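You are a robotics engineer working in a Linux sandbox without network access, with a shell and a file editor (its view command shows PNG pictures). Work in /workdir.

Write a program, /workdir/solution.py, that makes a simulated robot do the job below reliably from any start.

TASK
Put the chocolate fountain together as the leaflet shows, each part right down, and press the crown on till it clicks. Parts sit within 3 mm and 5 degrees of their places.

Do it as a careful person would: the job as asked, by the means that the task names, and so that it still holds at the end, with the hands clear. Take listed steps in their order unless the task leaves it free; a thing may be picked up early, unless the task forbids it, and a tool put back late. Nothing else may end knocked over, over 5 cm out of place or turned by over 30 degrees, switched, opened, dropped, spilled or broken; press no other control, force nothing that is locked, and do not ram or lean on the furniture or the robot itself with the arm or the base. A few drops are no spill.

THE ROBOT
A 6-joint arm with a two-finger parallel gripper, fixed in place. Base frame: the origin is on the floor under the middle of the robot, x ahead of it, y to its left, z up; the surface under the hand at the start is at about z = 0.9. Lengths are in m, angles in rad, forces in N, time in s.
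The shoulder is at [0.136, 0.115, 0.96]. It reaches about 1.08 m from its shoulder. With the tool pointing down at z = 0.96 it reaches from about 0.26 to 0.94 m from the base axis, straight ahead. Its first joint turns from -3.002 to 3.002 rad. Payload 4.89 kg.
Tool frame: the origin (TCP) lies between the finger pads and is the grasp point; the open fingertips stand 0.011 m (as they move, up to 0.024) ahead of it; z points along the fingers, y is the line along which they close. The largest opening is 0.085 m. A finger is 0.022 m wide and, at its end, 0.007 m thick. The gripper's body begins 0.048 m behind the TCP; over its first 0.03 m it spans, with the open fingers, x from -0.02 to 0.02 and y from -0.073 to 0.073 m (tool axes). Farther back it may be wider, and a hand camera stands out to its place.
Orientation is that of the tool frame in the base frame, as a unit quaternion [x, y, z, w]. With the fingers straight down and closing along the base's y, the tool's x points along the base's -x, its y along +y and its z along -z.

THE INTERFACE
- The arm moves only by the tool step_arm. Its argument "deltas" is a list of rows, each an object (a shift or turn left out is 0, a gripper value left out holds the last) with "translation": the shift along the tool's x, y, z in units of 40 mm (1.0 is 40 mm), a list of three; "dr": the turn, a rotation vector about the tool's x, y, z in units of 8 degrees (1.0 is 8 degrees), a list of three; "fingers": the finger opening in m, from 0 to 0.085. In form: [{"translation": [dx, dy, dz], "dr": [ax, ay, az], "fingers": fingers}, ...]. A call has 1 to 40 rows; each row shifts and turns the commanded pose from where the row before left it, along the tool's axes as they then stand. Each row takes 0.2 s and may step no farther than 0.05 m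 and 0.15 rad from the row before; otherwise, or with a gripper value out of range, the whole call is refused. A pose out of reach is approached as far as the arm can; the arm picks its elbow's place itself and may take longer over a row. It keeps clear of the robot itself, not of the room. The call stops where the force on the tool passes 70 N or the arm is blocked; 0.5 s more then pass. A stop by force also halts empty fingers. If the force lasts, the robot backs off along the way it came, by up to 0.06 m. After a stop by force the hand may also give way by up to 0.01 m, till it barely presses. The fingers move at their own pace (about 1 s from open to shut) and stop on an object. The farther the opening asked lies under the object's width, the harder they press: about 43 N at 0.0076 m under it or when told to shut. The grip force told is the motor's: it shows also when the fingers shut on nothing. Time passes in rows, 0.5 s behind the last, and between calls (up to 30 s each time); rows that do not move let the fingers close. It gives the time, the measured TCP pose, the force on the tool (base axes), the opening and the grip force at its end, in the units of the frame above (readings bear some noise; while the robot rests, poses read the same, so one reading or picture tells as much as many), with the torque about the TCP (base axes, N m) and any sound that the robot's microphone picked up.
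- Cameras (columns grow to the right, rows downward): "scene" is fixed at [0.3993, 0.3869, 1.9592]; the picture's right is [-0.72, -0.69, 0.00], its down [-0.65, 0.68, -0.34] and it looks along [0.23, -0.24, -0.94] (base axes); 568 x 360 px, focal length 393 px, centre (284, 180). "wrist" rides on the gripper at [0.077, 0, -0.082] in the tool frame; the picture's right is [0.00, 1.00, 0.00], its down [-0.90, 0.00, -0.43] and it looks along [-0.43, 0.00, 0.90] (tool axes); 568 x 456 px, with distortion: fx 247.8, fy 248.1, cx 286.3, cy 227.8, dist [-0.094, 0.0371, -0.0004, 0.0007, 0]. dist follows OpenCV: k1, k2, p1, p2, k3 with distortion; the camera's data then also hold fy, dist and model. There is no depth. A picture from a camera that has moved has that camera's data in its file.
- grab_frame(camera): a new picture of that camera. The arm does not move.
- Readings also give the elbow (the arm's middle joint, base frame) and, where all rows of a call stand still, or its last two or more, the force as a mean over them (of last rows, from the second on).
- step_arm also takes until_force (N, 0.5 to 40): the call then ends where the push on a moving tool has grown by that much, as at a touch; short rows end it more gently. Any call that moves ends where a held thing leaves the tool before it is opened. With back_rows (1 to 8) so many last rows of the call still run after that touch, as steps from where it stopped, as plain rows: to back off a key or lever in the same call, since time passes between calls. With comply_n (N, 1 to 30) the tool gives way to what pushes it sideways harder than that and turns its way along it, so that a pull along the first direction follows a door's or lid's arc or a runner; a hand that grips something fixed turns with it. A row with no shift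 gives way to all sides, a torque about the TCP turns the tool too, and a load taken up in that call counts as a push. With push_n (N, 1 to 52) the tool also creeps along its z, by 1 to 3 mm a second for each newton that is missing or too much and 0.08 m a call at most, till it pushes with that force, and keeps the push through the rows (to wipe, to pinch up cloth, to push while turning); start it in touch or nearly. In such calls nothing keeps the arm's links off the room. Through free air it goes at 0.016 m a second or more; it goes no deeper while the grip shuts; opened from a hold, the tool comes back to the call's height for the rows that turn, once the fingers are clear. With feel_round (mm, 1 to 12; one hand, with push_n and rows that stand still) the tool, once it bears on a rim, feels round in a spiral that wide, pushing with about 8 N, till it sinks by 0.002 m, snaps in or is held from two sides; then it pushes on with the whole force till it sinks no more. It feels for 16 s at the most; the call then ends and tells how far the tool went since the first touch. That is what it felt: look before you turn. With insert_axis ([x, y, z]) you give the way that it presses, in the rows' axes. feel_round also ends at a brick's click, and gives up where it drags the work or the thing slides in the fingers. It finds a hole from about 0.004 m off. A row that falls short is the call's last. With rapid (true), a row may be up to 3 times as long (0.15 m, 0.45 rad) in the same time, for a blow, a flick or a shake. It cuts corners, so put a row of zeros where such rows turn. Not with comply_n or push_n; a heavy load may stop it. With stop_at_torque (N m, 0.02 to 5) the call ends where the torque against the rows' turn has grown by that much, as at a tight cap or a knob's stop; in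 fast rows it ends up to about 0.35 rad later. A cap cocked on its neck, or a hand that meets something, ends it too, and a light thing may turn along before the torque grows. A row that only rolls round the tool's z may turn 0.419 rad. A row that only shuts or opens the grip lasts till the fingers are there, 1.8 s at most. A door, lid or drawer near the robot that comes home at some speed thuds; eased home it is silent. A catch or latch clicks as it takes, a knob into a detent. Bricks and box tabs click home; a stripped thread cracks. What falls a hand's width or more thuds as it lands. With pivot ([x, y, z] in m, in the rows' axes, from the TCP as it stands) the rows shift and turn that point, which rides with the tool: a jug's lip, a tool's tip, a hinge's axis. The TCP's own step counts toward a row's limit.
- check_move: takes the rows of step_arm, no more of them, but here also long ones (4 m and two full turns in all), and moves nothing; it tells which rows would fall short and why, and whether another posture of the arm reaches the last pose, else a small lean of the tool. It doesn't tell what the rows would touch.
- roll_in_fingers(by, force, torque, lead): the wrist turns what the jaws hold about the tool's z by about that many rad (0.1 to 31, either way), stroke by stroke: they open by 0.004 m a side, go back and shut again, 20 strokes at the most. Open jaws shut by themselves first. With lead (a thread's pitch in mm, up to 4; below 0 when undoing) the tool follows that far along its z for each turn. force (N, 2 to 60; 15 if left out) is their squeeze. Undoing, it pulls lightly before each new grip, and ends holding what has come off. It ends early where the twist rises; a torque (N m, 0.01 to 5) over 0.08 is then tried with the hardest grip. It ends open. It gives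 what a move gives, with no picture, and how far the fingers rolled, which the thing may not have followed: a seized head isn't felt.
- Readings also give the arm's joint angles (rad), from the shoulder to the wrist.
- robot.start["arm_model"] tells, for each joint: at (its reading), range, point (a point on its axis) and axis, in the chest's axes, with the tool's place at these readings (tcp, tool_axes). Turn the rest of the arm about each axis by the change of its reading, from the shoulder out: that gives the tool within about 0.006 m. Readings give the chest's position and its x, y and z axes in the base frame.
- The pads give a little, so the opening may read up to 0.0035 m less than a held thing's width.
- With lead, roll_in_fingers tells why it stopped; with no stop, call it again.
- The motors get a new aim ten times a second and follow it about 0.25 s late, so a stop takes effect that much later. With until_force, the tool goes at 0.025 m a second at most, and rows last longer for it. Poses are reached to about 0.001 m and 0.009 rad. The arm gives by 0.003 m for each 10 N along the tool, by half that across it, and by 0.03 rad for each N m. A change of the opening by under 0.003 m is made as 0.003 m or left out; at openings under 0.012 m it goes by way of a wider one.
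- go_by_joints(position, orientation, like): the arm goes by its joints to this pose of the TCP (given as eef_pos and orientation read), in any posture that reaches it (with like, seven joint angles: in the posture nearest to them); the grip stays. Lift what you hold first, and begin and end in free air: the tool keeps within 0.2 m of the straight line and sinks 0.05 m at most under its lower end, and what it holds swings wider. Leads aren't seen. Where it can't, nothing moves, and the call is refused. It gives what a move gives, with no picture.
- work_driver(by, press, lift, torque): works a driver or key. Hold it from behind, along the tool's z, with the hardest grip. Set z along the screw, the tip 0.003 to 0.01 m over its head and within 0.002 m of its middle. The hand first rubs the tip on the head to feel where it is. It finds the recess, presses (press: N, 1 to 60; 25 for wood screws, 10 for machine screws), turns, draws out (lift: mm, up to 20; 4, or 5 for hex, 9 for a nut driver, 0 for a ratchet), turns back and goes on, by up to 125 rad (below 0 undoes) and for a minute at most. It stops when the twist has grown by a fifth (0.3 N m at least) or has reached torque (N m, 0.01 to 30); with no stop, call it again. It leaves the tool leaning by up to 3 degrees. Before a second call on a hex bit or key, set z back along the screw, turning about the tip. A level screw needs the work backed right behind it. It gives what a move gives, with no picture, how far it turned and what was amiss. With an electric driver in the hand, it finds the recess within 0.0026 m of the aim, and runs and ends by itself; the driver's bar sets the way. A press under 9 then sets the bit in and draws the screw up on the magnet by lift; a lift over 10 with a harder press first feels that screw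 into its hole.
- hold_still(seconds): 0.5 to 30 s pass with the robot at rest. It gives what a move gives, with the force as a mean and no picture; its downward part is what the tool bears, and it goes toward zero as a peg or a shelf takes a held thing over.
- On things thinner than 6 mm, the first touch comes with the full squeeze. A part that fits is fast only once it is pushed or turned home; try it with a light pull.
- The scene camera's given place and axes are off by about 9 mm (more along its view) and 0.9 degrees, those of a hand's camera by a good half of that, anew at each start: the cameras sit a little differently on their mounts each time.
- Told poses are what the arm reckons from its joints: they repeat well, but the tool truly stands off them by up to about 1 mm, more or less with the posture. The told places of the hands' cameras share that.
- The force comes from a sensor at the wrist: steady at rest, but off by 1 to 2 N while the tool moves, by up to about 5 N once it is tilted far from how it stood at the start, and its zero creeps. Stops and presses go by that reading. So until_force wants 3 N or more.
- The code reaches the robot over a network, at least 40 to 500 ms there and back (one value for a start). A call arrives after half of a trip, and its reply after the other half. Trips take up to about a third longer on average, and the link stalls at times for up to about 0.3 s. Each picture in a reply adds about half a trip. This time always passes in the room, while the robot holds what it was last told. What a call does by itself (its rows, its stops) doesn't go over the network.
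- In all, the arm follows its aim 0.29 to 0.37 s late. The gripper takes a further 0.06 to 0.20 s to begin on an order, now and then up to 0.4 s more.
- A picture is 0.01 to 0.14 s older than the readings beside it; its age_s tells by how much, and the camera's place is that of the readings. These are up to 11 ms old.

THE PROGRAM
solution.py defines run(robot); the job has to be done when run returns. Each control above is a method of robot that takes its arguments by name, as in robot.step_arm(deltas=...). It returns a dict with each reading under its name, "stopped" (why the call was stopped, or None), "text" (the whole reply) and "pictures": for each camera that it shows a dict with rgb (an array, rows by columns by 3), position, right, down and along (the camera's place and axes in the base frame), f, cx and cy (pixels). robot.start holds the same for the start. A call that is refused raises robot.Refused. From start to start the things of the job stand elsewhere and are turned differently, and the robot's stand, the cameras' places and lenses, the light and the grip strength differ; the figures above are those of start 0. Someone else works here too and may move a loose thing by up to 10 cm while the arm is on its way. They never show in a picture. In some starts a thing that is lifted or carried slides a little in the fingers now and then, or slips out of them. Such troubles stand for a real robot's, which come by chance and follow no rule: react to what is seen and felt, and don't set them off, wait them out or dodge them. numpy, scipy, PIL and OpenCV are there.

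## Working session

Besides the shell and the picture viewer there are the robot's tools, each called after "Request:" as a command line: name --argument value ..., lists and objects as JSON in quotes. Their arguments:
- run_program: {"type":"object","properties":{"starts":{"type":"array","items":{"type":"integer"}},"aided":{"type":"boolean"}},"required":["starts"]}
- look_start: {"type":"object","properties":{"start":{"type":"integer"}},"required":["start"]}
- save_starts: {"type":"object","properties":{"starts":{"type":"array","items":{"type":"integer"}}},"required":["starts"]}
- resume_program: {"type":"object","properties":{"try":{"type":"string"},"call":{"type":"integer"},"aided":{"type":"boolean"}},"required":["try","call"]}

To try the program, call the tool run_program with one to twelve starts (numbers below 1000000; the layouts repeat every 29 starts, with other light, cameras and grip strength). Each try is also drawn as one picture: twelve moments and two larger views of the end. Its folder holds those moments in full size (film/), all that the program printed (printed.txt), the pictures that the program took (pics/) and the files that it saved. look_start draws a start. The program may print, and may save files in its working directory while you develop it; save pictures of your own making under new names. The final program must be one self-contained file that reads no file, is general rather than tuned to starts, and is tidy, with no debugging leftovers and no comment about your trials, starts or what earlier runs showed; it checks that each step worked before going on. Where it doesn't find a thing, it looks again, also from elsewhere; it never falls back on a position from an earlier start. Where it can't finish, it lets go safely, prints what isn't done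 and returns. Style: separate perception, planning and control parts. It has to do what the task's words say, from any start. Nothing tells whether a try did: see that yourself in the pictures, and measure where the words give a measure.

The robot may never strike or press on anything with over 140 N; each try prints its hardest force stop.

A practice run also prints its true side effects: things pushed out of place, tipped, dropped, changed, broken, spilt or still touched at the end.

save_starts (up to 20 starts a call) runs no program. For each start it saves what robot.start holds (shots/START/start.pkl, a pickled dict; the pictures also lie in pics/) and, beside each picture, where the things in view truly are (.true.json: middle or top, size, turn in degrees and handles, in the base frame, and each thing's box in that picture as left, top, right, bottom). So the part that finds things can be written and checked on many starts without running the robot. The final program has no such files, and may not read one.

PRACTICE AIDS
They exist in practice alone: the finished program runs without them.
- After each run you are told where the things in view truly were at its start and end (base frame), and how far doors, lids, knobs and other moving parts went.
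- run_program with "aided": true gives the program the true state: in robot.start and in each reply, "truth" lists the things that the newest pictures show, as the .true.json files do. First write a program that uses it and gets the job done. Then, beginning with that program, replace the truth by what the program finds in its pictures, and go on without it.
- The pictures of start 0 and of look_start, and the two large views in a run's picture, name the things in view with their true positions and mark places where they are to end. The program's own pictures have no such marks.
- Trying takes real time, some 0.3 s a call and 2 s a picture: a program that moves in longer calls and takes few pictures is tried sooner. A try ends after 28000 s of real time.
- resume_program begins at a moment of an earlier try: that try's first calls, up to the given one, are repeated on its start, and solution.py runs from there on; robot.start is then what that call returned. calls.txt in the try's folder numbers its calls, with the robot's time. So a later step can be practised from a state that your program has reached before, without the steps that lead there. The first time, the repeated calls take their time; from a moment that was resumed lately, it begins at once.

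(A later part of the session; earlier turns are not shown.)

```bash
cd /workdir; cat src/30_planning.py
```

```text
# ======================================================================== planning

RANDOM = np.random.default_rng(0)
CAMERA = np.array([0.077, 0.0, -0.082])
CLEAR_SIGHT = unit(np.array([-0.16, 0.0, 1.0]))     # the middle of what the fingers leave in view


class Kinematics:
    """The arm, elbow up; joint angles come as rows of six."""

    def __init__(self, start):
        model = start["arm_model"]
        points, axes = np.array(model["point"]), np.array(model["axis"])
        self.shoulder = points[0] + start["chest position"]
        self.upper_arm, self.forearm = (
            norm(across(points[j] - points[i], unit(axes[1]))) for i, j in ((1, 3), (3, 4)))
        self.side = (points[5] - points[0]) @ unit(axes[1])
        self.wrist = abs((points[6] - points[5]) @ unit(axes[5]))
        self.hand = (np.array(model["tcp"]) - points[5]) @ unit(axes[6])
        self.low, self.high = np.array(model["range"])[[0, 1, 3, 4, 5, 6]].T
        self.low[[2, 4]], self.high[4] = (0.2, 0.25), np.pi - 0.25

    @staticmethod
    def _plane(swing):
        zero = np.zeros_like(swing)
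        return (np.stack([np.cos(swing), np.sin(swing), zero], -1),
                np.stack([-np.sin(swing), np.cos(swing), zero], -1))

    def solve(self, p, R):
        """Joint angles for tool poses; NaN where out of reach."""
        x, z = R[..., 0], R[..., 2]
        centre = p - self.hand * z - self.shoulder
        with np.errstate(invalid="ignore"):
            swing = np.arctan2(centre[..., 1], centre[..., 0]) - np.arcsin(self.side / norm(centre[..., :2]))
            out, left = self._plane(swing)
            link = unit(np.cross(z, left))
            first = centre - self.wrist * link
            u, v = (first * out).sum(-1), first[..., 2]
            a, b = self.upper_arm, self.forearm
            elbow = np.arccos((u * u + v * v - a * a - b * b) / (2 * a * b))
            lift = np.arctan2(u, v) - np.arctan2(b * np.sin(elbow), a + b * np.cos(elbow))
            pitch = np.arctan2(-link[..., 2], (link * out).sum(-1))
            roll = np.arctan2((np.cross(-link, x) * z).sum(-1), -(link * x).sum(-1))
            bend = np.arccos((z * left).sum(-1))
        return np.stack([swing, lift, elbow, lift + elbow - pitch, bend, roll], -1)

    def slack(self, joints):
        """How far the nearest joint is from its end; negative where out of reach."""
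        return np.nan_to_num(np.minimum(joints - self.low, self.high - joints).min(-1), nan=-1)

    def place(self, joints):
        """The tool's place and axes, and the elbow and wrist joints' places."""
        swing, lift, elbow, wrist, bend, roll = (joints[..., i, None] for i in range(6))
        out, left = self._plane(swing[..., 0])
        at_elbow = self.shoulder + self.upper_arm * (np.sin(lift) * out + np.cos(lift) * UP)
        first = at_elbow + self.forearm * (np.sin(lift + elbow) * out + np.cos(lift + elbow) * UP)
        pitch = lift + elbow - wrist
        link = np.cos(pitch) * out - np.sin(pitch) * UP
        second = first + self.side * left
        centre = second + self.wrist * link
        z = np.cos(bend) * left + np.sin(bend) * np.cross(left, link)
        x = -np.cos(roll) * link - np.sin(roll) * np.cross(z, link)
        R = np.stack([x, np.cross(z, x), z], -1)
        return centre + self.hand * z, R, (at_elbow, first, second, centre)


def hand_balls(opening):
    """Balls (x, y, z, radius in the tool frame) that cover the pads, and the rest of the hand."""
    y, z = opening / 2 / MM, fingertip(opening) / MM
    pads = [(x, y + 3.5, z - back, 3.5) for x in (-8.5, 0, 8.5) for back in (2.5, 10, 18, 26, 34)]
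    pads += [(x, y + 9, z - back, 5.5) for x in (-4, 4) for back in (11, 21, 31)]
    links = [(x, y + side, z - back, 9) for x in (-6, 6) for side, back in ((11, 42), (22, 43))]
    links += [(x, y + 10 + (5 - y) * k, z - 54 - (26 + z - 54 + 30) * k, 9)
              for x in (-11, 11) for k in (0, 0.33, 0.67)]
    links += [(0, y + 24 + (34 - y) * k, z - 45 - (z + 20) * k, 15) for k in (0.35, 0.7, 1)]
    links += [(x, side, -58, 10) for x in (-11, 11) for side in (8, 26)] + [(0, 30, -80, 24)]
    body = [(0, 0, -100, 41), (0, 0, -135, 44), (0, 0, -170, 44), (0, 0, -205, 44),
            (80, 0, -97, 27), (58, 0, -118, 20)]

    def mirrored(balls):
        return balls + [(a, -b, c, r) for a, b, c, r in balls]
    return np.array(mirrored(pads)) * MM, np.array(mirrored(links) + body) * MM


def body_balls(body, radius=5 * MM):
    """Balls that line the outside of a body."""
    shape, axes = body.shape, shortest_turn(UP, body.axis)
    hull = cv2.convexHull(np.float32(np.r_[shape.corners, shape.corners * [-1, 1]]))[:, 0]
    rings = [a + (b - a) * k for a, b in zip(hull, np.roll(hull, -1, 0)) if min(a[0], b[0]) > 0
             for k in np.linspace(0, 1, 2 + int(norm(b - a) / 0.02))]
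    rings = np.unique(np.round(np.array(rings) / (2 * MM)), axis=0) * 2 * MM
    points = np.array([max(r - radius, 0) * heading(t) + np.clip(h, radius, shape.height - radius) * UP
                       for r, h in rings for t in np.linspace(0, 2 * np.pi, 5 + int(r / (5 * MM)), False)])
    return np.c_[body.foot + points @ axes.T, np.full(len(points), radius)]


@dataclass
class Room:
    """What the hand has to keep clear of."""
    kinematics: Kinematics
    mat: Mat = None
    bodies: dict = field(default_factory=dict)
    unsure: bool = True     # a part may stand anywhere
    peg: Body = None

    def obstacles(self, without):
        return [body for body in [*self.bodies.values(), self.peg] if body and body.shape not in without]

    def without(self, *shapes):
        return replace(self, bodies={shape: body for shape, body in self.bodies.items() if shape not in shapes})

    def over_base(self, body):
        base = self.bodies[BASE]
        return norm(across(body.middle - base.foot, base.axis)) < 30 * MM

    def move_mat(self, mat):
        if self.peg:
            self.peg = replace(self.peg, foot=mat.point(*self.mat.local(self.peg.foot)))
        self.mat = mat

    def _fixed_distance(self, points):
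        """To the counter, and to the space behind and beside the mat where other things stand."""
        z = points[..., 2]
        if self.mat is None:
            return z - (COUNTER_Z + 0.2)
        x, y = np.moveaxis(self.mat.local(points), -1, 0)
        (deep, wide), side = self.mat.half, np.abs(y)
        blocks = [(np.maximum(np.abs(x) - deep, side - wide), MAT_Z),
                  (deep + 0.012 + 0.2 * (z - COUNTER_Z) - x, COUNTER_Z + 0.3),
                  (np.maximum(wide + 0.1 - side, -deep - 0.1 - x), COUNTER_Z + 0.12),
                  (np.maximum(wide + 0.25 - side, -deep - 0.1 - x), COUNTER_Z + 0.45)]
        if self.unsure:
            blocks.append((-deep - 0.25 - x, MAT_Z + AUGER.height))
        distance = z - COUNTER_Z
        for beside, top in blocks:
            outside = np.hypot(np.maximum(beside, 0), np.maximum(z - top, 0))
            distance = np.minimum(distance, outside + np.minimum(np.maximum(beside, z - top), 0))
        return distance

    def gap(self, points, radii, without=(), fixed=True):
        """The smallest gap between balls (..., n, 3) and the room."""
        distance = self._fixed_distance(points) if fixed else np.full(points.shape[:-1], 1.0)
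        for body in self.obstacles(without):
            distance = np.minimum(distance, body.distance(points))
        return (distance - radii).min(-1)

    def arm_gap(self, joints):
        """The gap between the arm's links and the room, or the hand."""
        p, R, (elbow, first, second, centre) = self.kinematics.place(joints)
        forearm = np.stack([elbow + (first - elbow) * k for k in np.linspace(0, 1, 9)], -2)
        wrist = np.stack([(first + second) / 2, second, second + 0.25 * (second - centre),
                          (second + centre) / 2, centre, centre - 0.02 * R[..., 2]], -2)
        gap = np.minimum(self.gap(forearm, np.linspace(0.06, 0.048, 9)), self.gap(wrist, 0.048))
        hand = carried(np.array([[0.08, 0, -0.1], [0, 0.06, -0.06], [0, -0.06, -0.06], [0, 0, 0]]), p, R)
        return np.minimum(gap, norm(hand[..., None, :] - forearm[..., None, :, :]).min((-1, -2)) - 0.09)


def carried(points, p, R):
    """Points of the tool frame in the base frame, for each of many tool poses."""
    return p[..., None, :] + points[:, :3] @ np.swapaxes(R, -1, -2)


@dataclass(frozen=True)
class Step:
    """One picture of the leaflet."""
    shape: Shape
    onto: Shape
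    seat: float         # height of its foot over the foot of the part that it sits on
    sleeve: float       # length of the close fit


LEAFLET = tuple(Step(shape, onto, seat * MM, sleeve * MM) for shape, onto, seat, sleeve in (
    (BASIN, BASE, 70, 12), (AUGER, BASE, 82, 19), (LOWER_TOWER, BASIN, 3, 15),
    (LARGE_TIER, LOWER_TOWER, 32, 35), (UPPER_TOWER, LOWER_TOWER, 76, 14),
    (MEDIUM_TIER, UPPER_TOWER, 2, 40), (SMALL_TIER, UPPER_TOWER, 45, 36), (CROWN, UPPER_TOWER, 88, 10)))


@dataclass(frozen=True)
class Grip:
    """Where the fingers take a part across its axis."""
    shape: Shape
    width: float
    low: float          # height of the fingers' lowest corner over the end that it stands on
    lean: float         # the lean of the hand that suits it best
    inverted: bool      # for a part that stands on its head

    @property
    def pinch(self):
        """The height over the part's foot at which the pads bear."""
        return self.shape.height - self.low - 5 * MM if self.inverted else self.low + 5 * MM

    @property
    def open_width(self):
        return self.width + 16 * MM

    def _held(self, lean, corner, frame=np.eye(3)):
        """The part in the tool's frame, with the hand leant in a frame and its lowest corner at a point."""
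        R = frame @ tool_axes(0, lean)
        tool = Pose(corner - R @ [np.copysign(11 * MM, lean), 0, fingertip(self.width)], R)
        foot, axis = (self.shape.height * UP, -UP) if self.inverted else (np.zeros(3), UP)
        return Body(self.shape, foot, axis).in_hand(tool)

    def holds(self, body):
        """The ways to hold a body: (how poorly it suits, the body in the tool's frame)."""
        for lean, back in product(np.arange(-75, 76, 5) * DEG, (0, 4 * MM, 8 * MM) if body.lies else (0,)):
            misfit = ((lean - self.lean) / (20 * DEG)) ** 2
            ahead = np.interp(abs(lean) / DEG, [0, 20, 35, 50, 90], [-11, -6, -1, 2.5, 12]) * MM - back
            yield (min(misfit, 3 + 0.3 * np.sqrt(misfit)) + back / (6 * MM),
                   self._held(lean, np.array([np.copysign(1, lean) * ahead, 0, self.low])))

    def squared(self, held):
        """A held body once the pads have centred and squared it."""
        axis = unit(held.axis * [1, 0, 1])
        return replace(held, foot=held.at(self.pinch) * [1, 0, 1] - self.pinch * axis, axis=axis)

    def landings(self, held):
        """The ways to put a held body down, to stand or else to lie: (tool axes, height to let go at)."""
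        upright = np.arctan2(-held.axis[0], -held.axis[2])
        steady = 0.7 * np.arctan2(self.shape.corners[1, 0], self.shape.height / 2)

        def misfit(lean):
            tilt = np.arccos(np.cos(lean - upright))
            return tilt if tilt < steady else steady + abs(tilt - 90 * DEG)
        return [(tool_axes(0, lean), 0) for lean in sorted([upright, *np.arange(-70, 41, 5) * DEG], key=misfit)]

    def retreat(self, axes):
        """How the open fingers draw back, before they rise, from bodies put down with these axes."""
        return 0 * axes


class RimGrip(Grip):
    """Where the fingers take an upturned tier by its wall, with one of them inside."""
    open_width = 26 * MM

    def holds(self, body):
        """A hand that leans far can turn the tier over; any other can only bring it to a better place."""
        for (lean, misfit), side in product(((60, 0), (55, 0.5), (50, 2), (15, 20), (-15, 20), (-45, 20)), (-1, 1)):
            corner = np.array([np.sin(lean * DEG) * 7 * MM, side * (self.shape.radius - 6 * MM), self.low])
            yield misfit, self._held(lean * DEG, corner, turn([-side * 19 * DEG, 0, 0]))

    def squared(self, held):
        return held

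    def landings(self, held):
        """Far enough past its edge to tip onto its foot, or else upturned as it is."""
        x, y, z = held.axis
        roll, upright = turn([0, 0, -np.arctan(y / x)]), -np.copysign(np.arccos(-z), x)
        return [(tool_axes(0, upright - np.copysign(tilt * DEG, upright)) @ roll, fall * MM)
                for tilt, fall in product((40, 46, 52, 58, 63), (0, 10))] + [(shortest_turn(held.axis, -UP), 0)]

    def retreat(self, axes):
        return -(self.shape.radius + 35 * MM) * unit(axes * [1, 1, 0]) * (axes[..., 2:] > 0)


GRIPS = [Grip(shape, width * MM, low * MM, lean * DEG, inverted) for shape, width, low, lean, inverted in (
    (BASE, 32, 72, 0, False), (BASIN, 39, 5.5, -40, False),
    (AUGER, 19.4, 98, 15, False), (AUGER, 19.4, 55, -65, True), (AUGER, 19.4, 100, -65, True),
    (LOWER_TOWER, 46, 63, -50, False), (LOWER_TOWER, 46, 55, -65, True),
    (UPPER_TOWER, 32, 65, -40, False), (UPPER_TOWER, 39, 86, -65, True),
    (LARGE_TIER, 53, 25, -50, False), (MEDIUM_TIER, 45, 22, -50, False), (SMALL_TIER, 39, 19, -45, False),
    (CROWN, 52, 6, -35, False), (CROWN, 38.6, 12.5, -65, True))]
GRIPS += [RimGrip(tier, 5 * MM, tier.height - 12 * MM, 60 * DEG, True)
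          for tier in (LARGE_TIER, MEDIUM_TIER, SMALL_TIER)]
AZIMUTHS = np.arange(24) * 15 * DEG
PRESS_OPENING = 40 * MM     # puts the fingertips on the crown's rim


def seat_of(room, step):
    """Where a part belongs."""
    return Body(step.shape, room.bodies[step.onto].at(step.seat), room.bodies[BASE].axis)


def grips_for(body):
    """The grip for the end that a body stands on; one that lies can be taken from either end."""
    return [grip for grip in GRIPS if grip.shape is body.shape and (body.lies or grip.inverted == (body.axis[2] < 0))]


def tool_poses(held, goal, azimuths=AZIMUTHS):
    """Tool poses that bring a held body to a goal, all round the goal's axis."""
    R = turn(azimuths[:, None] * goal.axis) @ shortest_turn(held.axis, goal.axis)
    return goal.foot - R @ held.foot, R


def nearest_tool_pose(tool, held, goal):
    """The tool pose that brings a held body to a goal with the least turn."""
    R = shortest_turn(tool.R @ held.axis, goal.axis) @ tool.R
    return Pose(goal.foot - R @ held.foot, R)


def joint_travel(postures, joints):
    return np.nan_to_num(np.abs(postures - joints).sum(-1))


def stroke_cost(room, p, R, shifts, opening, touched):
    """How poor straight strokes from tool poses are; infinite where they cannot be made.

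    The pads may come close to the shapes in `touched`, and to what those rest on.
    """
    p = p[:, None] + np.asarray(shifts)
    R = np.broadcast_to(R[:, None], p.shape + (3,))
    joints = room.kinematics.solve(p, R)
    slack = room.kinematics.slack(joints).min(1)
    cost = np.full(len(p), np.inf)
    ok = (slack > 0.06) & (np.ptp(np.nan_to_num(joints[..., 5]), axis=1) < 1.5)
    if ok.any():
        p, R, (pads, rest) = p[ok], R[ok], hand_balls(opening)
        pad_gap = room.gap(carried(pads, p, R), pads[:, 3], without=touched).min(1)
        body_gap = room.gap(carried(rest, p, R), rest[:, 3]).min(1)
        arm_gap = room.arm_gap(joints[ok]).min(1)
        cost[ok] = np.where(
            (pad_gap > 1.5 * MM) & (body_gap > 3 * MM) & (arm_gap > 12 * MM),
            sum(4 * np.maximum(1 - have / want, 0) ** 2 for have, want in (
                (pad_gap, 10 * MM), (body_gap, 18 * MM), (arm_gap, 50 * MM), (slack[ok], 0.4))),
            np.inf)
    return cost, joints[:, 0]


def hover_over(grip, body):
    """The shift from a grip to where the open hand is clear of the part."""
    if body.lies:
        return (body.shape.radius + 45 * MM) * UP
    return (body.shape.height - grip.low + 25 * MM) * body.axis * np.sign(body.axis[2])


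def passing_height(room, body, stack):
    """How far a body has to rise for its foot to come level with the top of the stack."""
    return max((room.bodies[shape].top - body.foot) @ room.bodies[BASE].axis for shape in stack)


def sighting_height(room, step, goal, stack):
    """How far over its seat a part is brought in: well clear, with the stack in view through it."""
    return max(passing_height(room, goal, stack) + 30 * MM, step.sleeve + 42 * MM)


def plan_placing(room, grip, held, goal, rise, joints):
    """The best tool pose for setting a held part on a goal from `rise` above: (cost, pose)."""
    p, R = tool_poses(held, goal)
    shifts = np.linspace(0, rise + 5 * MM, 2 + int(rise / 0.025))[:, None] * goal.axis
    cost, ends = stroke_cost(room.without(grip.shape), p, R, shifts, grip.open_width, ())
    cost = cost + 0.1 * joint_travel(ends, joints)
    best = np.argmin(cost)
    return cost[best], Pose(p[best], R[best])


def plan_grip(room, shape, joints, shunned=(), goal=None, rise=0.0):
    """The best way to grip a part, if need be one that can set it on a goal from `rise` above.

    Gives (grip, held body, tool pose), or None.
    """
    body = room.bodies[shape]
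    holds = [(misfit + 8 * grip.inverted, grip, held) for grip in grips_for(body)
             if not (goal and grip.inverted) for misfit, held in grip.holds(body)]
    least, best = np.inf, None
    for misfit, grip, held in sorted(holds, key=lambda hold: hold[0]):
        if misfit > least:
            break
        p, R = tool_poses(held, body)
        shifts = np.linspace(0, 1, 4)[:, None] * hover_over(grip, body)
        cost, starts = stroke_cost(room, p, R, shifts, grip.open_width, (shape,))
        cost = cost + misfit + 0.05 * joint_travel(starts, joints)
        for pose in shunned:
            cost[(R * pose.R).sum((1, 2)) > 1 + 2 * np.cos(25 * DEG)] += 5
        for i in np.argsort(cost)[:3]:
            if cost[i] < least and goal:
                cost[i] += plan_placing(room, grip, held, goal, rise, starts[i])[0]
            if cost[i] < least:
                least, best = cost[i], (grip, held, Pose(p[i], R[i]))
    return best


def find_hemmed_in(room, stack, joints):
    """The first part that there would be no room to grip when its turn comes, or None."""
    room = room.without()
    for step in LEAFLET[len(stack) - 1:]:
        if step.shape in room.bodies and not plan_grip(room, step.shape, joints):
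            return step.shape
        room.bodies[step.shape] = seat_of(room, step)
    return None


def plan_clearing(room, stack, joints):
    """What to put aside so that no part is hemmed in: that part, a neighbour, or the top of the stack."""
    shape = find_hemmed_in(room, stack, joints)
    if shape is None or plan_grip(room, shape, joints):
        return shape
    for other in room.bodies:
        if other not in (shape, *stack) and plan_grip(room.without(other), shape, joints):
            return other
    return stack[-1] if plan_grip(room.without(*stack[1:]), shape, joints) else None


def _clearance(room, shape, spots):
    """How far from other things a part would stand at some spots (x, y)."""
    gaps = [norm(spots - body.at(height)[:2]) - body.shape.radius
            for body in room.obstacles([shape]) for height in np.linspace(0, body.shape.height, 4)]
    return np.min(gaps, axis=0, initial=1.0) - shape.radius


def plan_footing(room):
    """The nearest place where the base would stand with all its feet on the mat, or None."""
    shifts = np.array([far * heading(azimuth)[:2] for far, azimuth in product(np.arange(20, 141, 4) * MM, AZIMUTHS)])
    spots = room.bodies[BASE].middle[:2] + shifts
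    clearance = np.minimum(_clearance(room, BASE, spots), _clearance(room, BASE, spots - shifts / 2))
    inset = room.mat.inset(spots) * (clearance > 6 * MM)
    best = np.argmax(np.minimum(inset, 62 * MM) - 0.1 * norm(shifts))
    return Body(BASE, np.append(spots[best], MAT_Z), UP) if inset[best] > 20 * MM else None


def _can_be_righted(room, body, joints):
    """Whether a part that is put down like this stands, or leaves room for the grip that stands it up."""
    if not body.lies:
        return True
    plan = plan_grip(replace(room, bodies={**room.bodies, body.shape: body}), body.shape, joints)
    return plan is not None and not plan[0].inverted


def plan_parking(room, grip, held, tool, joints):
    """The tool pose that sets a held part on a free place of the mat, as upright as can be."""
    shape = grip.shape
    spots = np.array([room.mat.point(x, y)[:2]
                      for x, y in product(np.arange(-0.1, 0.09, 0.03), np.arange(-0.33, 0.34, 0.03))])
    clearance = _clearance(room, shape, spots)
    merit = (np.minimum(clearance, 0.1) - 0.1 * norm(spots - tool.p[:2])
             + np.minimum(norm(spots - room.bodies[BASE].foot[:2]), 0.2)
             - 0.5 * np.maximum(norm(spots - room.kinematics.shoulder[:2]), 0.65))
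    spots = [spots[i] for i in np.argsort(-merit)[:24] if clearance[i] > 5 * MM]
    for axes, fall in grip.landings(held):
        R = turn(AZIMUTHS[:, None] * UP) @ axes
        height = MAT_Z + fall + shape.depth_under_middle(angle_between(R[0] @ held.axis, UP))
        shifts = (np.outer([0, 0.03, 0.06, 0, 0, 0.06], UP)
                  + np.c_[[0, 0, 0, 0.5, 1, 1]] * grip.retreat(R @ held.axis)[:, None])
        poses = []
        for spot in spots:
            p = np.append(spot, height) - R @ held.middle
            cost, ends = stroke_cost(room.without(shape), p, R, shifts, grip.open_width, ())
            for i in np.argsort(cost + 0.1 * joint_travel(ends, joints))[:np.isfinite(cost).sum():3]:
                poses.append(Pose(p[i], R[i]))
                if isinstance(grip, RimGrip) or _can_be_righted(room, held.in_room(poses[-1]), joints):
                    return poses[-1]
        if poses:
            return poses[0]
    raise DeadEnd(f"there is no room to put the {shape.name} down")


def plan_press(room, crown, joints):
    """A tool pose, as upright as the reach allows, with both fingertips on the crown's rim."""
    for lean in np.arange(0, 46, 5) * DEG:
        R = tool_axes(0, lean)
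        edge = np.array([11 * MM if lean else 0, 0, fingertip(PRESS_OPENING)])
        p, R = tool_poses(Body(CROWN, np.zeros(3), UP).in_hand(Pose(CROWN.height * UP - R @ edge, R)), crown)
        cost, ends = stroke_cost(room, p, R, [np.zeros(3), 0.03 * crown.axis], PRESS_OPENING, (CROWN,))
        if cost.min() < 1:
            best = np.argmin(cost + 0.1 * joint_travel(ends, joints))
            return Pose(p[best], R[best])
    raise DeadEnd("the crown is out of reach")


def moving_balls(opening, held):
    balls = list(hand_balls(opening))
    return np.concatenate(balls + ([] if held is None else [body_balls(held)]))


def hand_gap(room, tool, opening):
    """The gap between the empty hand and the room."""
    balls = moving_balls(opening, None)
    return room.gap(carried(balls, tool.p, tool.R), balls[:, 3])


def plan_lift(room, tool, opening, held, height):
    """A shift that raises a held part out from among its neighbours."""
    balls = moving_balls(opening, held)
    slants = () if held.shape is AUGER else (0.2, 0.5)      # the auger stands on a peg
    ways = [UP] + [UP + slant * heading(a) for slant in slants for a in AZIMUTHS[::2]]
    p = tool.p + np.array(ways)[:, None] * np.linspace(0.2, 1, 6)[:, None] * height
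    R = np.broadcast_to(tool.R, p.shape + (3,))
    gap = room.gap(carried(balls, p, R), balls[:, 3], without=(held.shape,), fixed=False).min(1)
    merit = np.minimum(gap, 15 * MM) - 5 * MM * norm(np.array(ways)[:, :2])
    merit -= room.kinematics.slack(room.kinematics.solve(p, R)).min(1) < 0.02
    return ways[np.argmax(merit)] * height


def plan_route(room, start, goal, opening, held=None):
    """Joint angles to pass through, in straight lines, from one tool pose to another."""
    kinematics, balls = room.kinematics, moving_balls(opening, held)
    without = () if held is None else (held.shape,)
    rooms = [room, replace(room, unsure=False)] if room.unsure else [room]

    def gaps(joints):
        """To whatever may be there, and to what is known to be there; also the tool's places."""
        p, R, _ = kinematics.place(joints)
        points = carried(balls, p, R)
        return np.stack([np.minimum(one.gap(points, balls[:, 3], without), one.arm_gap(joints) - 5 * MM)
                         for one in rooms], -1), p

    def detours(pose):
        sideways = [-back * unit(pose.p * [1, 1, 0]) for back in (0, 0.08, 0.2, 0.35, -0.12)]
        if BASE in room.bodies:
            sideways.append(0.06 * unit((pose.p - room.bodies[BASE].foot) * [1, 1, 0]))
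        shifts = [rise * UP + side for side in sideways for rise in (0, 0.05, 0.11, 0.18, 0.27)]
        joints = kinematics.solve(pose.p + np.array(shifts), np.tile(pose.R, (len(shifts), 1, 1)))
        return joints[(kinematics.slack(joints) > 0.02) | (np.arange(len(shifts)) == 0)]

    leaving, arriving = detours(start), detours(goal)
    ends = np.array([leaving[0], arriving[0]])
    if np.isnan(ends).any():
        raise NoWay("a pose is out of reach")
    end_gaps, end_places = gaps(ends)
    if end_gaps[1, 0] < 0:
        raise NoWay("there is no room for the hand")
    shortfalls = {}

    def shortfall(a, b):
        """By how much a leg comes closer to things than it should; its ends may lie close."""
        key = a.tobytes() + b.tobytes()
        if key not in shortfalls:
            gap, p = gaps(np.linspace(a, b, 2 + int(travel(a, b) / 0.015)))
            near_ends = end_gaps - 2 * MM + 0.15 * norm(p[:, None] - end_places)[..., None]
            shortfalls[key] = max(0.0, np.max(np.minimum(near_ends.min(1), 30 * MM) - gap))
        return shortfalls[key]

    def travel(a, b):
        return np.abs(b - a) @ [0.8, 0.7, 0.4, 0.25, 0.25, 0.1]

    def strays(end):
        """The best to be reached of many postures scattered round an end."""
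        joints = end + RANDOM.normal(size=(300, 6)) * RANDOM.uniform(0.2, 1, (300, 1)) * [0.3, 0.4, 0.6, 0.6, 0.6, 0.6]
        joints = joints[kinematics.slack(joints) > 0.1]
        return sorted(joints[gaps(joints)[0][:, 0] > 35 * MM], key=lambda via: shortfall(end, via))[:15]

    def clearest(leaving, arriving):
        routes = [(ends[0], a, b, ends[1]) for a, b in product(leaving, arriving)]
        best = (np.inf, None)
        for route in sorted(routes, key=lambda route: sum(map(travel, route, route[1:]))):
            worst = max(shortfall(*route[:2]), shortfall(*route[2:]))
            if worst < best[0]:
                best = min(best, (max(worst, shortfall(*route[1:3])), route), key=lambda item: item[0])
            if best[0] == 0:
                break
        return best

    lack, route = clearest(leaving, arriving)
    if lack > 12 * MM:
        lack, route = clearest([*leaving, *strays(ends[0])], [*arriving, *strays(ends[1])])
        print('  strays', round(lack * 1e3, 1))  # dbg
    if lack > 12 * MM:
        raise NoWay("there is no clear way for the arm")
    return route


def plan_sight(room, target, distance, azimuth, lean, opening):
    """A clear tool pose that looks at a point from about the way asked, or None."""
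    options = np.array(list(product((1, 1.2, 1.45), np.arange(-4, 5) * 15 * DEG, np.arange(-3, 4) * 10 * DEG)))
    R = np.array([tool_axes(azimuth + a, lean + b) for _, a, b in options])
    p = target - R @ CAMERA - options[:, :1] * distance * (R @ CLEAR_SIGHT)
    cost, _ = stroke_cost(room, p, R, [np.zeros(3)], opening, ())
    cost = 3 * cost + np.abs(options - [1, 0, 0]) @ [2.5, 1, 2]
    best = np.argmin(cost)
    return Pose(p[best], R[best]) if np.isfinite(cost[best]) else None
```

```bash
cd /workdir; cat src/10_models.py src/40_control.py; cat dev/x_over.py dev/harness.py
```

```text
"""Assemble the chocolate fountain as its leaflet shows.

Every part is a body of revolution.  Its outline is fitted to the edges in the wrist
camera's pictures, grips and paths are planned against a model of the arm, and each
part is lowered onto its place by sight and by feel.  Lengths are in m unless told.
"""
from dataclasses import dataclass, field, replace
from itertools import product

import cv2
import numpy as np
from scipy import ndimage
from scipy.spatial.transform import Rotation

MM = 1e-3
DEG = np.pi / 180
UP = np.array([0.0, 0.0, 1.0])
COUNTER_Z = 0.9
MAT_Z = COUNTER_Z + 8 * MM


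class Trouble(Exception):
    """A step did not go as planned."""
    weight = 1


class NoWay(Trouble):
    """The arm cannot get to a pose from where it is."""


class DeadEnd(Trouble):
    """A trouble that a further try is unlikely to mend."""
    weight = 5


# ======================================================================== geometry

def norm(v):
    return np.linalg.norm(v, axis=-1)


def unit(v):
    return v / np.maximum(norm(v), 1e-12)[..., None]


def limited(vector, length):
    return unit(vector) * min(norm(vector), length)


def turn(rotvec):
    return Rotation.from_rotvec(rotvec).as_matrix()


def rotvec_of(matrix):
    return Rotation.from_matrix(matrix).as_rotvec()


def angle_between(a, b):
    return np.arctan2(norm(np.cross(a, b)), np.dot(a, b))


def shortest_turn(a, b):
    """The smallest rotation that takes direction a to direction b."""
    across = np.cross(a, b)
    if norm(across) < 1e-9:
        across = np.cross(a, np.eye(3)[np.argmin(np.abs(a))])
    return turn(unit(across) * angle_between(a, b))


def heading(azimuth):
    return np.array([np.cos(azimuth), np.sin(azimuth), 0.0])


def across(vector, axis):
    """The part of a vector that lies across an axis."""
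    return vector - np.dot(vector, axis) * axis


@dataclass(frozen=True)
class Pose:
    """A place p and axes R (as columns)."""
    p: np.ndarray
    R: np.ndarray

    def shifted(self, by):
        return Pose(self.p + by, self.R)


ROOM_FRAME = Pose(np.zeros(3), np.eye(3))


def tool_axes(azimuth, lean):
    """Fingers down with the camera facing `azimuth`, then leant that way by `lean`.

    A negative lean brings the camera over the grasp point, a positive one lowers it.
    """
    return turn(azimuth * UP) @ turn([0, -lean, 0]) @ np.diag([-1.0, 1.0, -1.0])


# ======================================================================== the parts

class Shape:
    """A body of revolution: a closed profile of (radius, height[, mark]) in mm.

    Corners and flanks show in a picture where they form an outline.  Marks: 'c' is a
    crease that shows from any side, 'x' a corner and 'f' a flank that is of no use,
    's' a corner that is of use only from the side.
    """

    def __init__(self, name, profile, rests=(0,)):
        self.name = name
        self.corners = np.array([p[:2] for p in profile], float) * MM
        self.marks = [p[2] if len(p) > 2 else "" for p in profile]
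        self.runs = np.roll(self.corners, -1, axis=0) - self.corners
        self.normals = unit(self.runs)[:, ::-1] * [1, -1]
        self.radius, self.height = self.corners.max(axis=0)
        self.rests = [tilt * DEG for tilt in rests]
        solid = np.zeros((800, 440), np.uint8)
        cv2.fillPoly(solid, [np.int32((self.corners / MM + [0, 110]) * 16)], 1, shift=3)
        self._distance = ((ndimage.distance_transform_edt(1 - solid)
                           - ndimage.distance_transform_edt(solid)) * 0.5 * MM)

    def distance(self, radius, height):
        """How far points lie from the surface; far points read too near."""
        row = np.clip(np.rint((height / MM + 110) * 2), 0, 799).astype(int)
        col = np.clip(np.rint(radius / MM * 2), 0, 439).astype(int)
        return self._distance[row, col]

    def profile(self, spacing):
        """Points (radius, height) along the profile."""
        return np.concatenate([corner + np.linspace(0, 1, 1 + int(norm(run) / spacing), False)[:, None] * run
                               for corner, run in zip(self.corners, self.runs)])

    def depth_under_middle(self, tilt):
        """How far the lowest point lies under the middle, at a tilt."""
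        radius, height = self.corners.T
        return np.max(radius * np.sin(tilt) - (height - self.height / 2) * np.cos(tilt))

    def hides(self, points, eye):
        """Which points (own axes) this shape hides from the eye."""
        length = norm(eye - points)[:, None]
        ray = (eye - points) / length
        rise = np.where(np.abs(self.runs[:, 1]) < 1e-6, 1e-6, self.runs[:, 1])
        slope = self.runs[:, 0] / rise
        above = points[:, 2:] - self.corners[:, 1]
        r0, r1 = self.corners[:, 0] + slope * above, slope * ray[:, 2:]
        a = (ray[:, :2] ** 2).sum(1, keepdims=True) - r1 ** 2
        b = (ray[:, :2] * points[:, :2]).sum(1, keepdims=True) - r0 * r1
        c = (points[:, :2] ** 2).sum(1, keepdims=True) - r0 ** 2
        meets = b * b > a * c
        root = np.sqrt(np.maximum(b * b - a * c, 0))
        hidden = np.zeros(len(points), bool)
        for sign in (-1, 1):
            t = (-b + sign * root) / np.where(np.abs(a) < 1e-12, 1e-12, a)
            share = (above + t * ray[:, 2:]) / rise
            hidden |= (meets & (t > 0.8 * MM) & (t < length) & (share >= 0) & (share <= 1)).any(1)
        return hidden

    def edges(self, eye, spacing):
        """Points on the edges that the eye sees and their tangents, in own axes."""
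        far, bearing = np.hypot(eye[0], eye[1]), np.arctan2(eye[1], eye[0])
        found = []
        for i, ((radius, height), mark) in enumerate(zip(self.corners, self.marks)):
            before, after = self.normals[i - 1], self.normals[i]
            if radius > 0 and "x" not in mark and not ("s" in mark and eye[2] > height + far / 4):
                t = np.linspace(0, 2 * np.pi, max(12, int(2 * np.pi * radius / spacing)), False)
                faces = [n[0] * (far * np.cos(t) - radius) + n[1] * (eye[2] - height) > 0
                         for n in (before, after)]
                convex = before[0] * after[1] > before[1] * after[0]
                t = t[(faces[0] != faces[1]) & convex | faces[0] & faces[1] & ("c" in mark)]
                out = np.stack([np.cos(t + bearing), np.sin(t + bearing), 0 * t], 1)
                normal = unit(before + after)
                found.append((out * radius + height * UP, out[:, [1, 0, 2]] * [-1, 1, 0],
                              out * normal[0] + normal[1] * UP))
            run = self.runs[i]
            if norm(run) > 2.5 * MM and after[0] > 1e-3 and "f" not in mark:
                cosine = (radius * after[0] - after[1] * (eye[2] - height)) / (after[0] * far + 1e-12)
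                if abs(cosine) < 1:
                    count = max(1, int(norm(run) / spacing))
                    along = self.corners[i] + (np.arange(count)[:, None] + 0.5) / count * run
                    for side in (-1, 1):
                        plane = np.array([heading(bearing + side * np.arccos(cosine)), UP])
                        found.append((along @ plane, np.tile(unit(run) @ plane, (count, 1)),
                                      np.tile(after @ plane, (count, 1))))
        points, tangents, normals = (np.concatenate(x) for x in zip(*found))
        seen = ~self.hides(points + normals * 0.1 * MM, eye)
        return points[seen], tangents[seen]


def tier_shape(name, radius, height, bore):
    """A dome under a collar that is 12 mm long and 3 mm thick."""
    collar, dome = bore + 3, height - 11
    arc = [(collar + (radius - collar) * np.cos(t), dome * np.sin(t))
           for t in np.array([12, 30, 50, 70]) * DEG]
    return Shape(name, [(radius - 2, 0, "x"), (radius, 0, "c"), *arc, (collar, dome, "c"),
                        (collar, height - 1.2), (collar - 1.2, height, "x"),
                        (bore, height, "c"), (bore, dome - 1)], rests=(0, 10, 180))


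BASE = Shape("base", [
    (0, 0), (67, 0), (70, 5), (69.3, 16), (65, 38), (58, 66), (54, 70, "c"), (16, 70, "c"),
    (16, 79.5), (13.7, 82), (3.3, 82, "x"), (3.3, 99.7), (2, 101), (0, 101)])
BASIN = Shape("basin", [
    (16.5, 0), (64.5, 0), (87, 32.6), (87, 35, "c"), (84, 35, "x"), (62, 3, "x"), (19.5, 3, "c"),
    (19.5, 16.6), (18.3, 18, "x"), (16.5, 18, "c")], rests=(0, 8))
AUGER = Shape("auger", [
    (0, 0), (8.5, 0), (8.5, 22), (4, 27, "xf"), (4, 28, "xf"), (9.7, 28, "xf"), (9.7, 135, "x"),
    (4, 135, "x"), (4, 152, "c"), (0, 152)], rests=(0, 90))
LOWER_TOWER = Shape("lower tower", [
    (20, 0), (23, 0), (23, 52.6, "x"), (26, 52.6), (26, 55, "c"), (23, 55, "x"), (23, 88.6),
    (21.8, 90, "x"), (20, 90, "c")], rests=(0, 87, 180))
UPPER_TOWER = Shape("upper tower", [
    (12.5, 0), (18.3, 0), (19.5, 1.2), (19.5, 14, "x"), (23, 14, "c"), (23, 22, "c"), (19, 22, "x"),
    (19, 60.8), (17.8, 62, "s"), (16, 62, "x"), (16, 96.8), (14.8, 98, "s"), (12.5, 98, "c")],
    rests=(0, 95, 180))
LARGE_TIER = tier_shape("large tier", 64, 35, 23.5)
MEDIUM_TIER = tier_shape("medium tier", 52, 32, 19.5)
SMALL_TIER = tier_shape("small tier", 40, 29, 16.5)
CROWN = Shape("crown", [
    (16.5, 0), (19.3, 0), (19.3, 11, "x"), (26, 22, "c"), (23, 22, "c"), (12.5, 13, "c"),
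    (12.5, 10), (16.5, 10, "x")], rests=(0, 20, 180, 74))
PEG = Shape("peg", [(0, 0), (4, 0), (4, 18), (0, 18)])     # on the mat, for the auger to stand on
SHAPES = (BASE, BASIN, LARGE_TIER, MEDIUM_TIER, SMALL_TIER, LOWER_TOWER, UPPER_TOWER, CROWN, AUGER)


@dataclass(frozen=True)
class Body:
    """A shape at a place: the middle of its foot and its axis.

    These are in the base frame, or in the tool's frame for a body that is held.
    """
    shape: Shape
    foot: np.ndarray
    axis: np.ndarray
    held: bool = False

    def at(self, height):
        return self.foot + height * self.axis

    @property
    def middle(self):
        return self.at(self.shape.height / 2)

    @property
    def top(self):
        return self.at(self.shape.height)

    @property
    def tilt(self):
        return angle_between(self.axis, UP)

    @property
    def lies(self):
        return 45 * DEG < self.tilt < 135 * DEG

    @property
    def flipped(self):
        return replace(self, foot=self.top, axis=-self.axis)

    def shifted(self, by):
        return replace(self, foot=self.foot + by)

    def in_room(self, tool):
        if not self.held:
            return self
        return Body(self.shape, tool.p + tool.R @ self.foot, tool.R @ self.axis)

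    def in_hand(self, tool):
        return Body(self.shape, (self.foot - tool.p) @ tool.R, self.axis @ tool.R, held=True)

    def distance(self, points):
        offset = points - self.foot
        height = offset @ self.axis
        radius = np.sqrt(np.maximum((offset ** 2).sum(-1) - height ** 2, 0))
        return self.shape.distance(radius, height)


# ======================================================================== the hand

def fingertip(opening):
    """How far the fingertips stand ahead of the TCP; they advance as they close."""
    link = 57 * MM
    return 11 * MM + link * (np.sqrt(1 - (opening / 2 / link - 0.103) ** 2) - 0.767)


def hand_prisms(opening):
    """Convex blocks that cover the gripper: (half width in x, outline in y and z), in mm."""
    y, z = opening / 2 / MM, fingertip(opening) / MM
    blocks = [(11, [(y, z), (y + 7.5, z), (y + 7.5, z - 38), (y, z - 38)]),
              (9, [(y + 7, z - 4), (y + 13, z - 6), (y + 17, z - 40), (y + 7, z - 40)]),
              (15, [(y + 3, z - 38), (y + 27, z - 35), (y + 34, z - 46), (y + 3, z - 50)]),
              (20, [(y + 1, z - 46), (y + 30, z - 46), (70, -66), (6, -80)]),
              (22, [(0, -48), (38, -48), (38, -80), (0, -80)]),
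              (38, [(0, -68), (34, -68), (34, -85), (0, -85)])]
    return [np.array([(x, side * a, b) for x in (-half, half) for a, b in outline]) * MM
            for half, outline in blocks for side in (-1, 1)]


# ======================================================================== control

class Stopped(Trouble):
    """A move ended before its goal."""


class Arm:
    """The robot's controls, in poses of the base frame."""

    def __init__(self, robot, room):
        self.robot, self.room = robot, room
        self.mount = Mount()
        self.held = None
        self.clicks = 0
        self._read(robot.start)
        self.aim = self.tool

    def _read(self, reply):
        self.tool = Pose(np.array(reply["eef_pos"], float), Rotation.from_quat(reply["orientation"]).as_matrix())
        self.force = np.array(reply.get("mean force", reply["contact_force"]), float)
        self.opening = reply["opening"]
        if reply.get("stopped"):
            self.aim = self.tool
        self.clicks += sum(line.startswith("heard") and ("click" in line or "snap" in line)
                           for line in reply["text"].splitlines())

    @property
    def joints(self):
        return self.room.kinematics.solve(self.aim.p, self.aim.R)

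    def follow(self, poses, **options):
        """Step through poses, one a row; gives why the arm stopped early, or None."""
        for first in range(0, len(poses), 40):
            rows = []
            for pose in poses[first:first + 40]:
                rows.append({"translation": ((pose.p - self.aim.p) @ self.aim.R / 0.04).tolist(),
                             "dr": (rotvec_of(self.aim.R.T @ pose.R) / (8 * DEG)).tolist()})
                self.aim = pose
            reply = self.robot.step_arm(deltas=rows, **options)
            self._read(reply)
            if reply["stopped"]:
                return reply["stopped"]
        return None

    def line(self, goal, stride=0.02, **options):
        """Move straight to a pose; gives why the arm stopped early, or None."""
        start = self.aim
        twist = rotvec_of(goal.R @ start.R.T)
        count = int(max(norm(goal.p - start.p) / stride, norm(twist) / 0.1)) + 1
        return self.follow([Pose(start.p + k * (goal.p - start.p), turn(k * twist) @ start.R)
                            for k in np.arange(1, count + 1) / count], **options)

    def move(self, goal, stride=0.02, **options):
        """Move straight to a pose that nothing should be in the way of."""
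        why = self.line(goal, stride, **options)
        if why:
            raise Stopped(why)

    def back_off(self, by):
        """Move away from a touch; the robot may stop once as the touch ends."""
        goal = self.aim.shifted(by)
        if self.line(goal, stride=0.01):
            self.move(goal, stride=0.01)

    def rise(self, height):
        """Go straight up, but no farther than the arm reaches."""
        kinematics = self.room.kinematics
        p = self.aim.p + np.linspace(0, height, 13)[1:, None] * UP
        p = p[kinematics.slack(kinematics.solve(p, np.tile(self.aim.R, (len(p), 1, 1)))) > 0.02]
        if len(p):
            self.line(Pose(p[-1], self.aim.R), stride=0.01)

    def travel(self, goal):
        """Go to a pose by a way that keeps clear of the room."""
        if np.isnan(self.joints).any():     # the arm is stretched out
            self.aim = self.tool
            self.move(self.aim.shifted(30 * MM * unit((self.room.kinematics.shoulder - self.aim.p) * [1, 1, 0])))
        route = plan_route(self.room, self.aim, goal, self.opening, self.held)
        joints = np.concatenate([np.linspace(a, b, 200) for a, b in zip(route, route[1:])])
        p, R, _ = self.room.kinematics.place(joints)
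        twist = Rotation.from_matrix(R[1:] @ R[:-1].transpose(0, 2, 1)).magnitude()
        rows = np.r_[0, np.cumsum(np.maximum(norm(np.diff(p, axis=0)) / 0.03, twist / 0.1))]
        marks = np.linspace(0, rows[-1], int(rows[-1]) + 2)[1:-1]
        why = self.follow([Pose(p[i], R[i]) for i in np.searchsorted(rows, marks)] + [goal])
        if why:
            raise Stopped(why)
        self.settle(goal)

    def settle(self, goal, within=1.2 * MM):
        """Take out what is left between the pose reached and a goal in free air."""
        if norm(self.tool.p - goal.p) > within or norm(rotvec_of(goal.R @ self.tool.R.T)) > 0.6 * DEG:
            self.aim = self.tool
            self.move(goal)

    def fingers(self, opening):
        self._read(self.robot.step_arm(deltas=[{"fingers": float(np.clip(opening, 0, 0.085))}]))

    def rest(self, seconds=0.5):
        """Stand still; gives the mean force."""
        self._read(self.robot.hold_still(seconds=seconds))
        return self.force

    def look(self):
        picture = self.robot.grab_frame(camera="wrist")["pictures"]["wrist"]
        return View(picture, self.mount, self.tool, self.opening)

    def look_from_above(self):
        return View(self.robot.grab_frame(camera="scene")["pictures"]["scene"], Mount())

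# practice only: let go of some parts over the stack, so that the recovery can be tried
_DROPS = {}
_init = Job.__init__
def _seeded(self, robot):
    _init(self, robot)
    rng = np.random.default_rng(int(robot.start["pictures"]["wrist"]["rgb"].astype(np.int64).sum()))
    for i in rng.choice(8, 3, replace=False):
        _DROPS[LEAFLET[i].shape] = rng.choice([0.004, 0.015, 0.035, 0.055, 0.08])
Job.__init__ = _seeded
_take_aim = Job.take_aim
def _dropping(self, step):
    if step.shape in _DROPS:
        far = _DROPS.pop(step.shape)
        arm, room = self.arm, self.room
        goal = seat_of(room, step); rise = sighting_height(room, step, goal, self.scout.stack)
        _, pose = plan_placing(room, self.grip, arm.held, goal, rise, arm.joints)
        route = plan_route(room, arm.aim, pose.shifted(rise * goal.axis), arm.opening, arm.held)
        joints = np.concatenate([np.linspace(a, b, 200) for a, b in zip(route, route[1:])])
        p, R, _ = room.kinematics.place(joints)
        i = np.argmax(norm((p + R @ arm.held.middle - goal.foot)[:, :2]) < far)
        arm.travel(Pose(p[i], R[i])); arm.fingers(0.085); arm.rest(2.0)
        arm.held = None; room.unsure = True
        t = [t for t in self.arm.robot.grab_frame(camera='scene').get('truth') or [] if t['name'] == _NAMES.get(step.shape.name, step.shape.name)]
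        where = f"r{norm((t[0]['centre'] - goal.foot)[:2]) * 1e3:.0f} h{(t[0]['centre'][2] - MAT_Z) * 1e3:.0f} t{t[0]['tilt']}" if t else 'unseen'
        raise Trouble(f'DROP {step.shape.name} {far * 1e3:.0f}: {where}')
    return _take_aim(self, step)
Job.take_aim = _dropping


# ---- development harness
import pickle as _pk, time as _time, resource as _res
_real_run = run
LOG = []
_N = [0]
def debug(view, bodies):
    im = np.uint8(np.clip(view.image, 0, 255))[:, :, ::-1].copy()
    im = cv2.resize(im, None, fx=2, fy=2, interpolation=cv2.INTER_CUBIC)
    for b in bodies:
        e = outline(view, b, bodies, 4)
        if not len(e.uv): continue
        off, w = find_edges(view, e, 2)
        for p, o, k in zip(e.uv, off, w):
            cv2.circle(im, tuple(np.int32(((p + .5) * 2 - .5) * 16).tolist()), 16, (0, 255, 0) if k > 0 and abs(o) < .7 else (0, 0, 255), -1, cv2.LINE_AA, 4)
    cv2.imwrite(f'dbg_{_N[0]:02d}.jpg', im[::-1, ::-1], [cv2.IMWRITE_JPEG_QUALITY, 80])
    _out[-1] += f' #{_N[0]} @{len(LOG)}'
    _N[0] += 1
_NAMES={'base':'fountain base','basin':'fountain basin','crown':'fountain crown'}
def truth_error(body):
    for n, kw, o in LOG[::-1]:
        if n == 'grab_frame':
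            for t in o.get('truth') or []:
                if t['name'] == _NAMES.get(body.shape.name, body.shape.name):
                    return f"TRUTH {(body.middle - t['centre']) * 1e3} {body.tilt / DEG:.1f}/{t['tilt']}"
            return ''
class _Spy:
    def __init__(s, r):
        s._r = r; s.start = r.start; s.Refused = r.Refused; s.n = 0
    def __getattr__(s, name):
        f = getattr(s._r, name)
        def g(**kw):
            o = f(**kw); s.n += 1
            d = dict(o)
            d['pictures'] = {c: {k: v for k, v in p.items() if k != 'rgb'} for c, p in o.get('pictures', {}).items()}
            LOG.append((name, kw, d))
            if o.get('stopped') and 'as much as was asked' not in o['stopped']: print(f'{" " * ("left the tool" in o["stopped"])}[call {s.n} stopped: {o["stopped"][:70]}]')
            for l in o.get('text', '').splitlines():
                if l.startswith('heard'): print(f'{" " * ("snap" in l)}[call {s.n} {l}]')
            return o
        return g
_print = print
_out = []
def print(*a, **k):
    _out.append(' '.join(str(x) for x in a))
    if not _out[-1].startswith(' '): _print(_out[-1][:60] + (f' @{len(LOG)}' if _out[-1].startswith('Trouble') else ''))
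def run(robot):
    np.set_printoptions(precision=2, suppress=True, linewidth=200)
    t = _time.process_time()
    try:
        _real_run(_Spy(robot))
    finally:
        _out.append(f'cpu {round(_time.process_time() - t)} rss {_res.getrusage(_res.RUSAGE_SELF).ru_maxrss // 1024}')
        open('dbg.txt', 'w').write('\n'.join(_out) + '\n')
        _pk.dump(({k: v for k, v in robot.start.items() if k != 'pictures'}, LOG), open('log.pkl', 'wb'))
```

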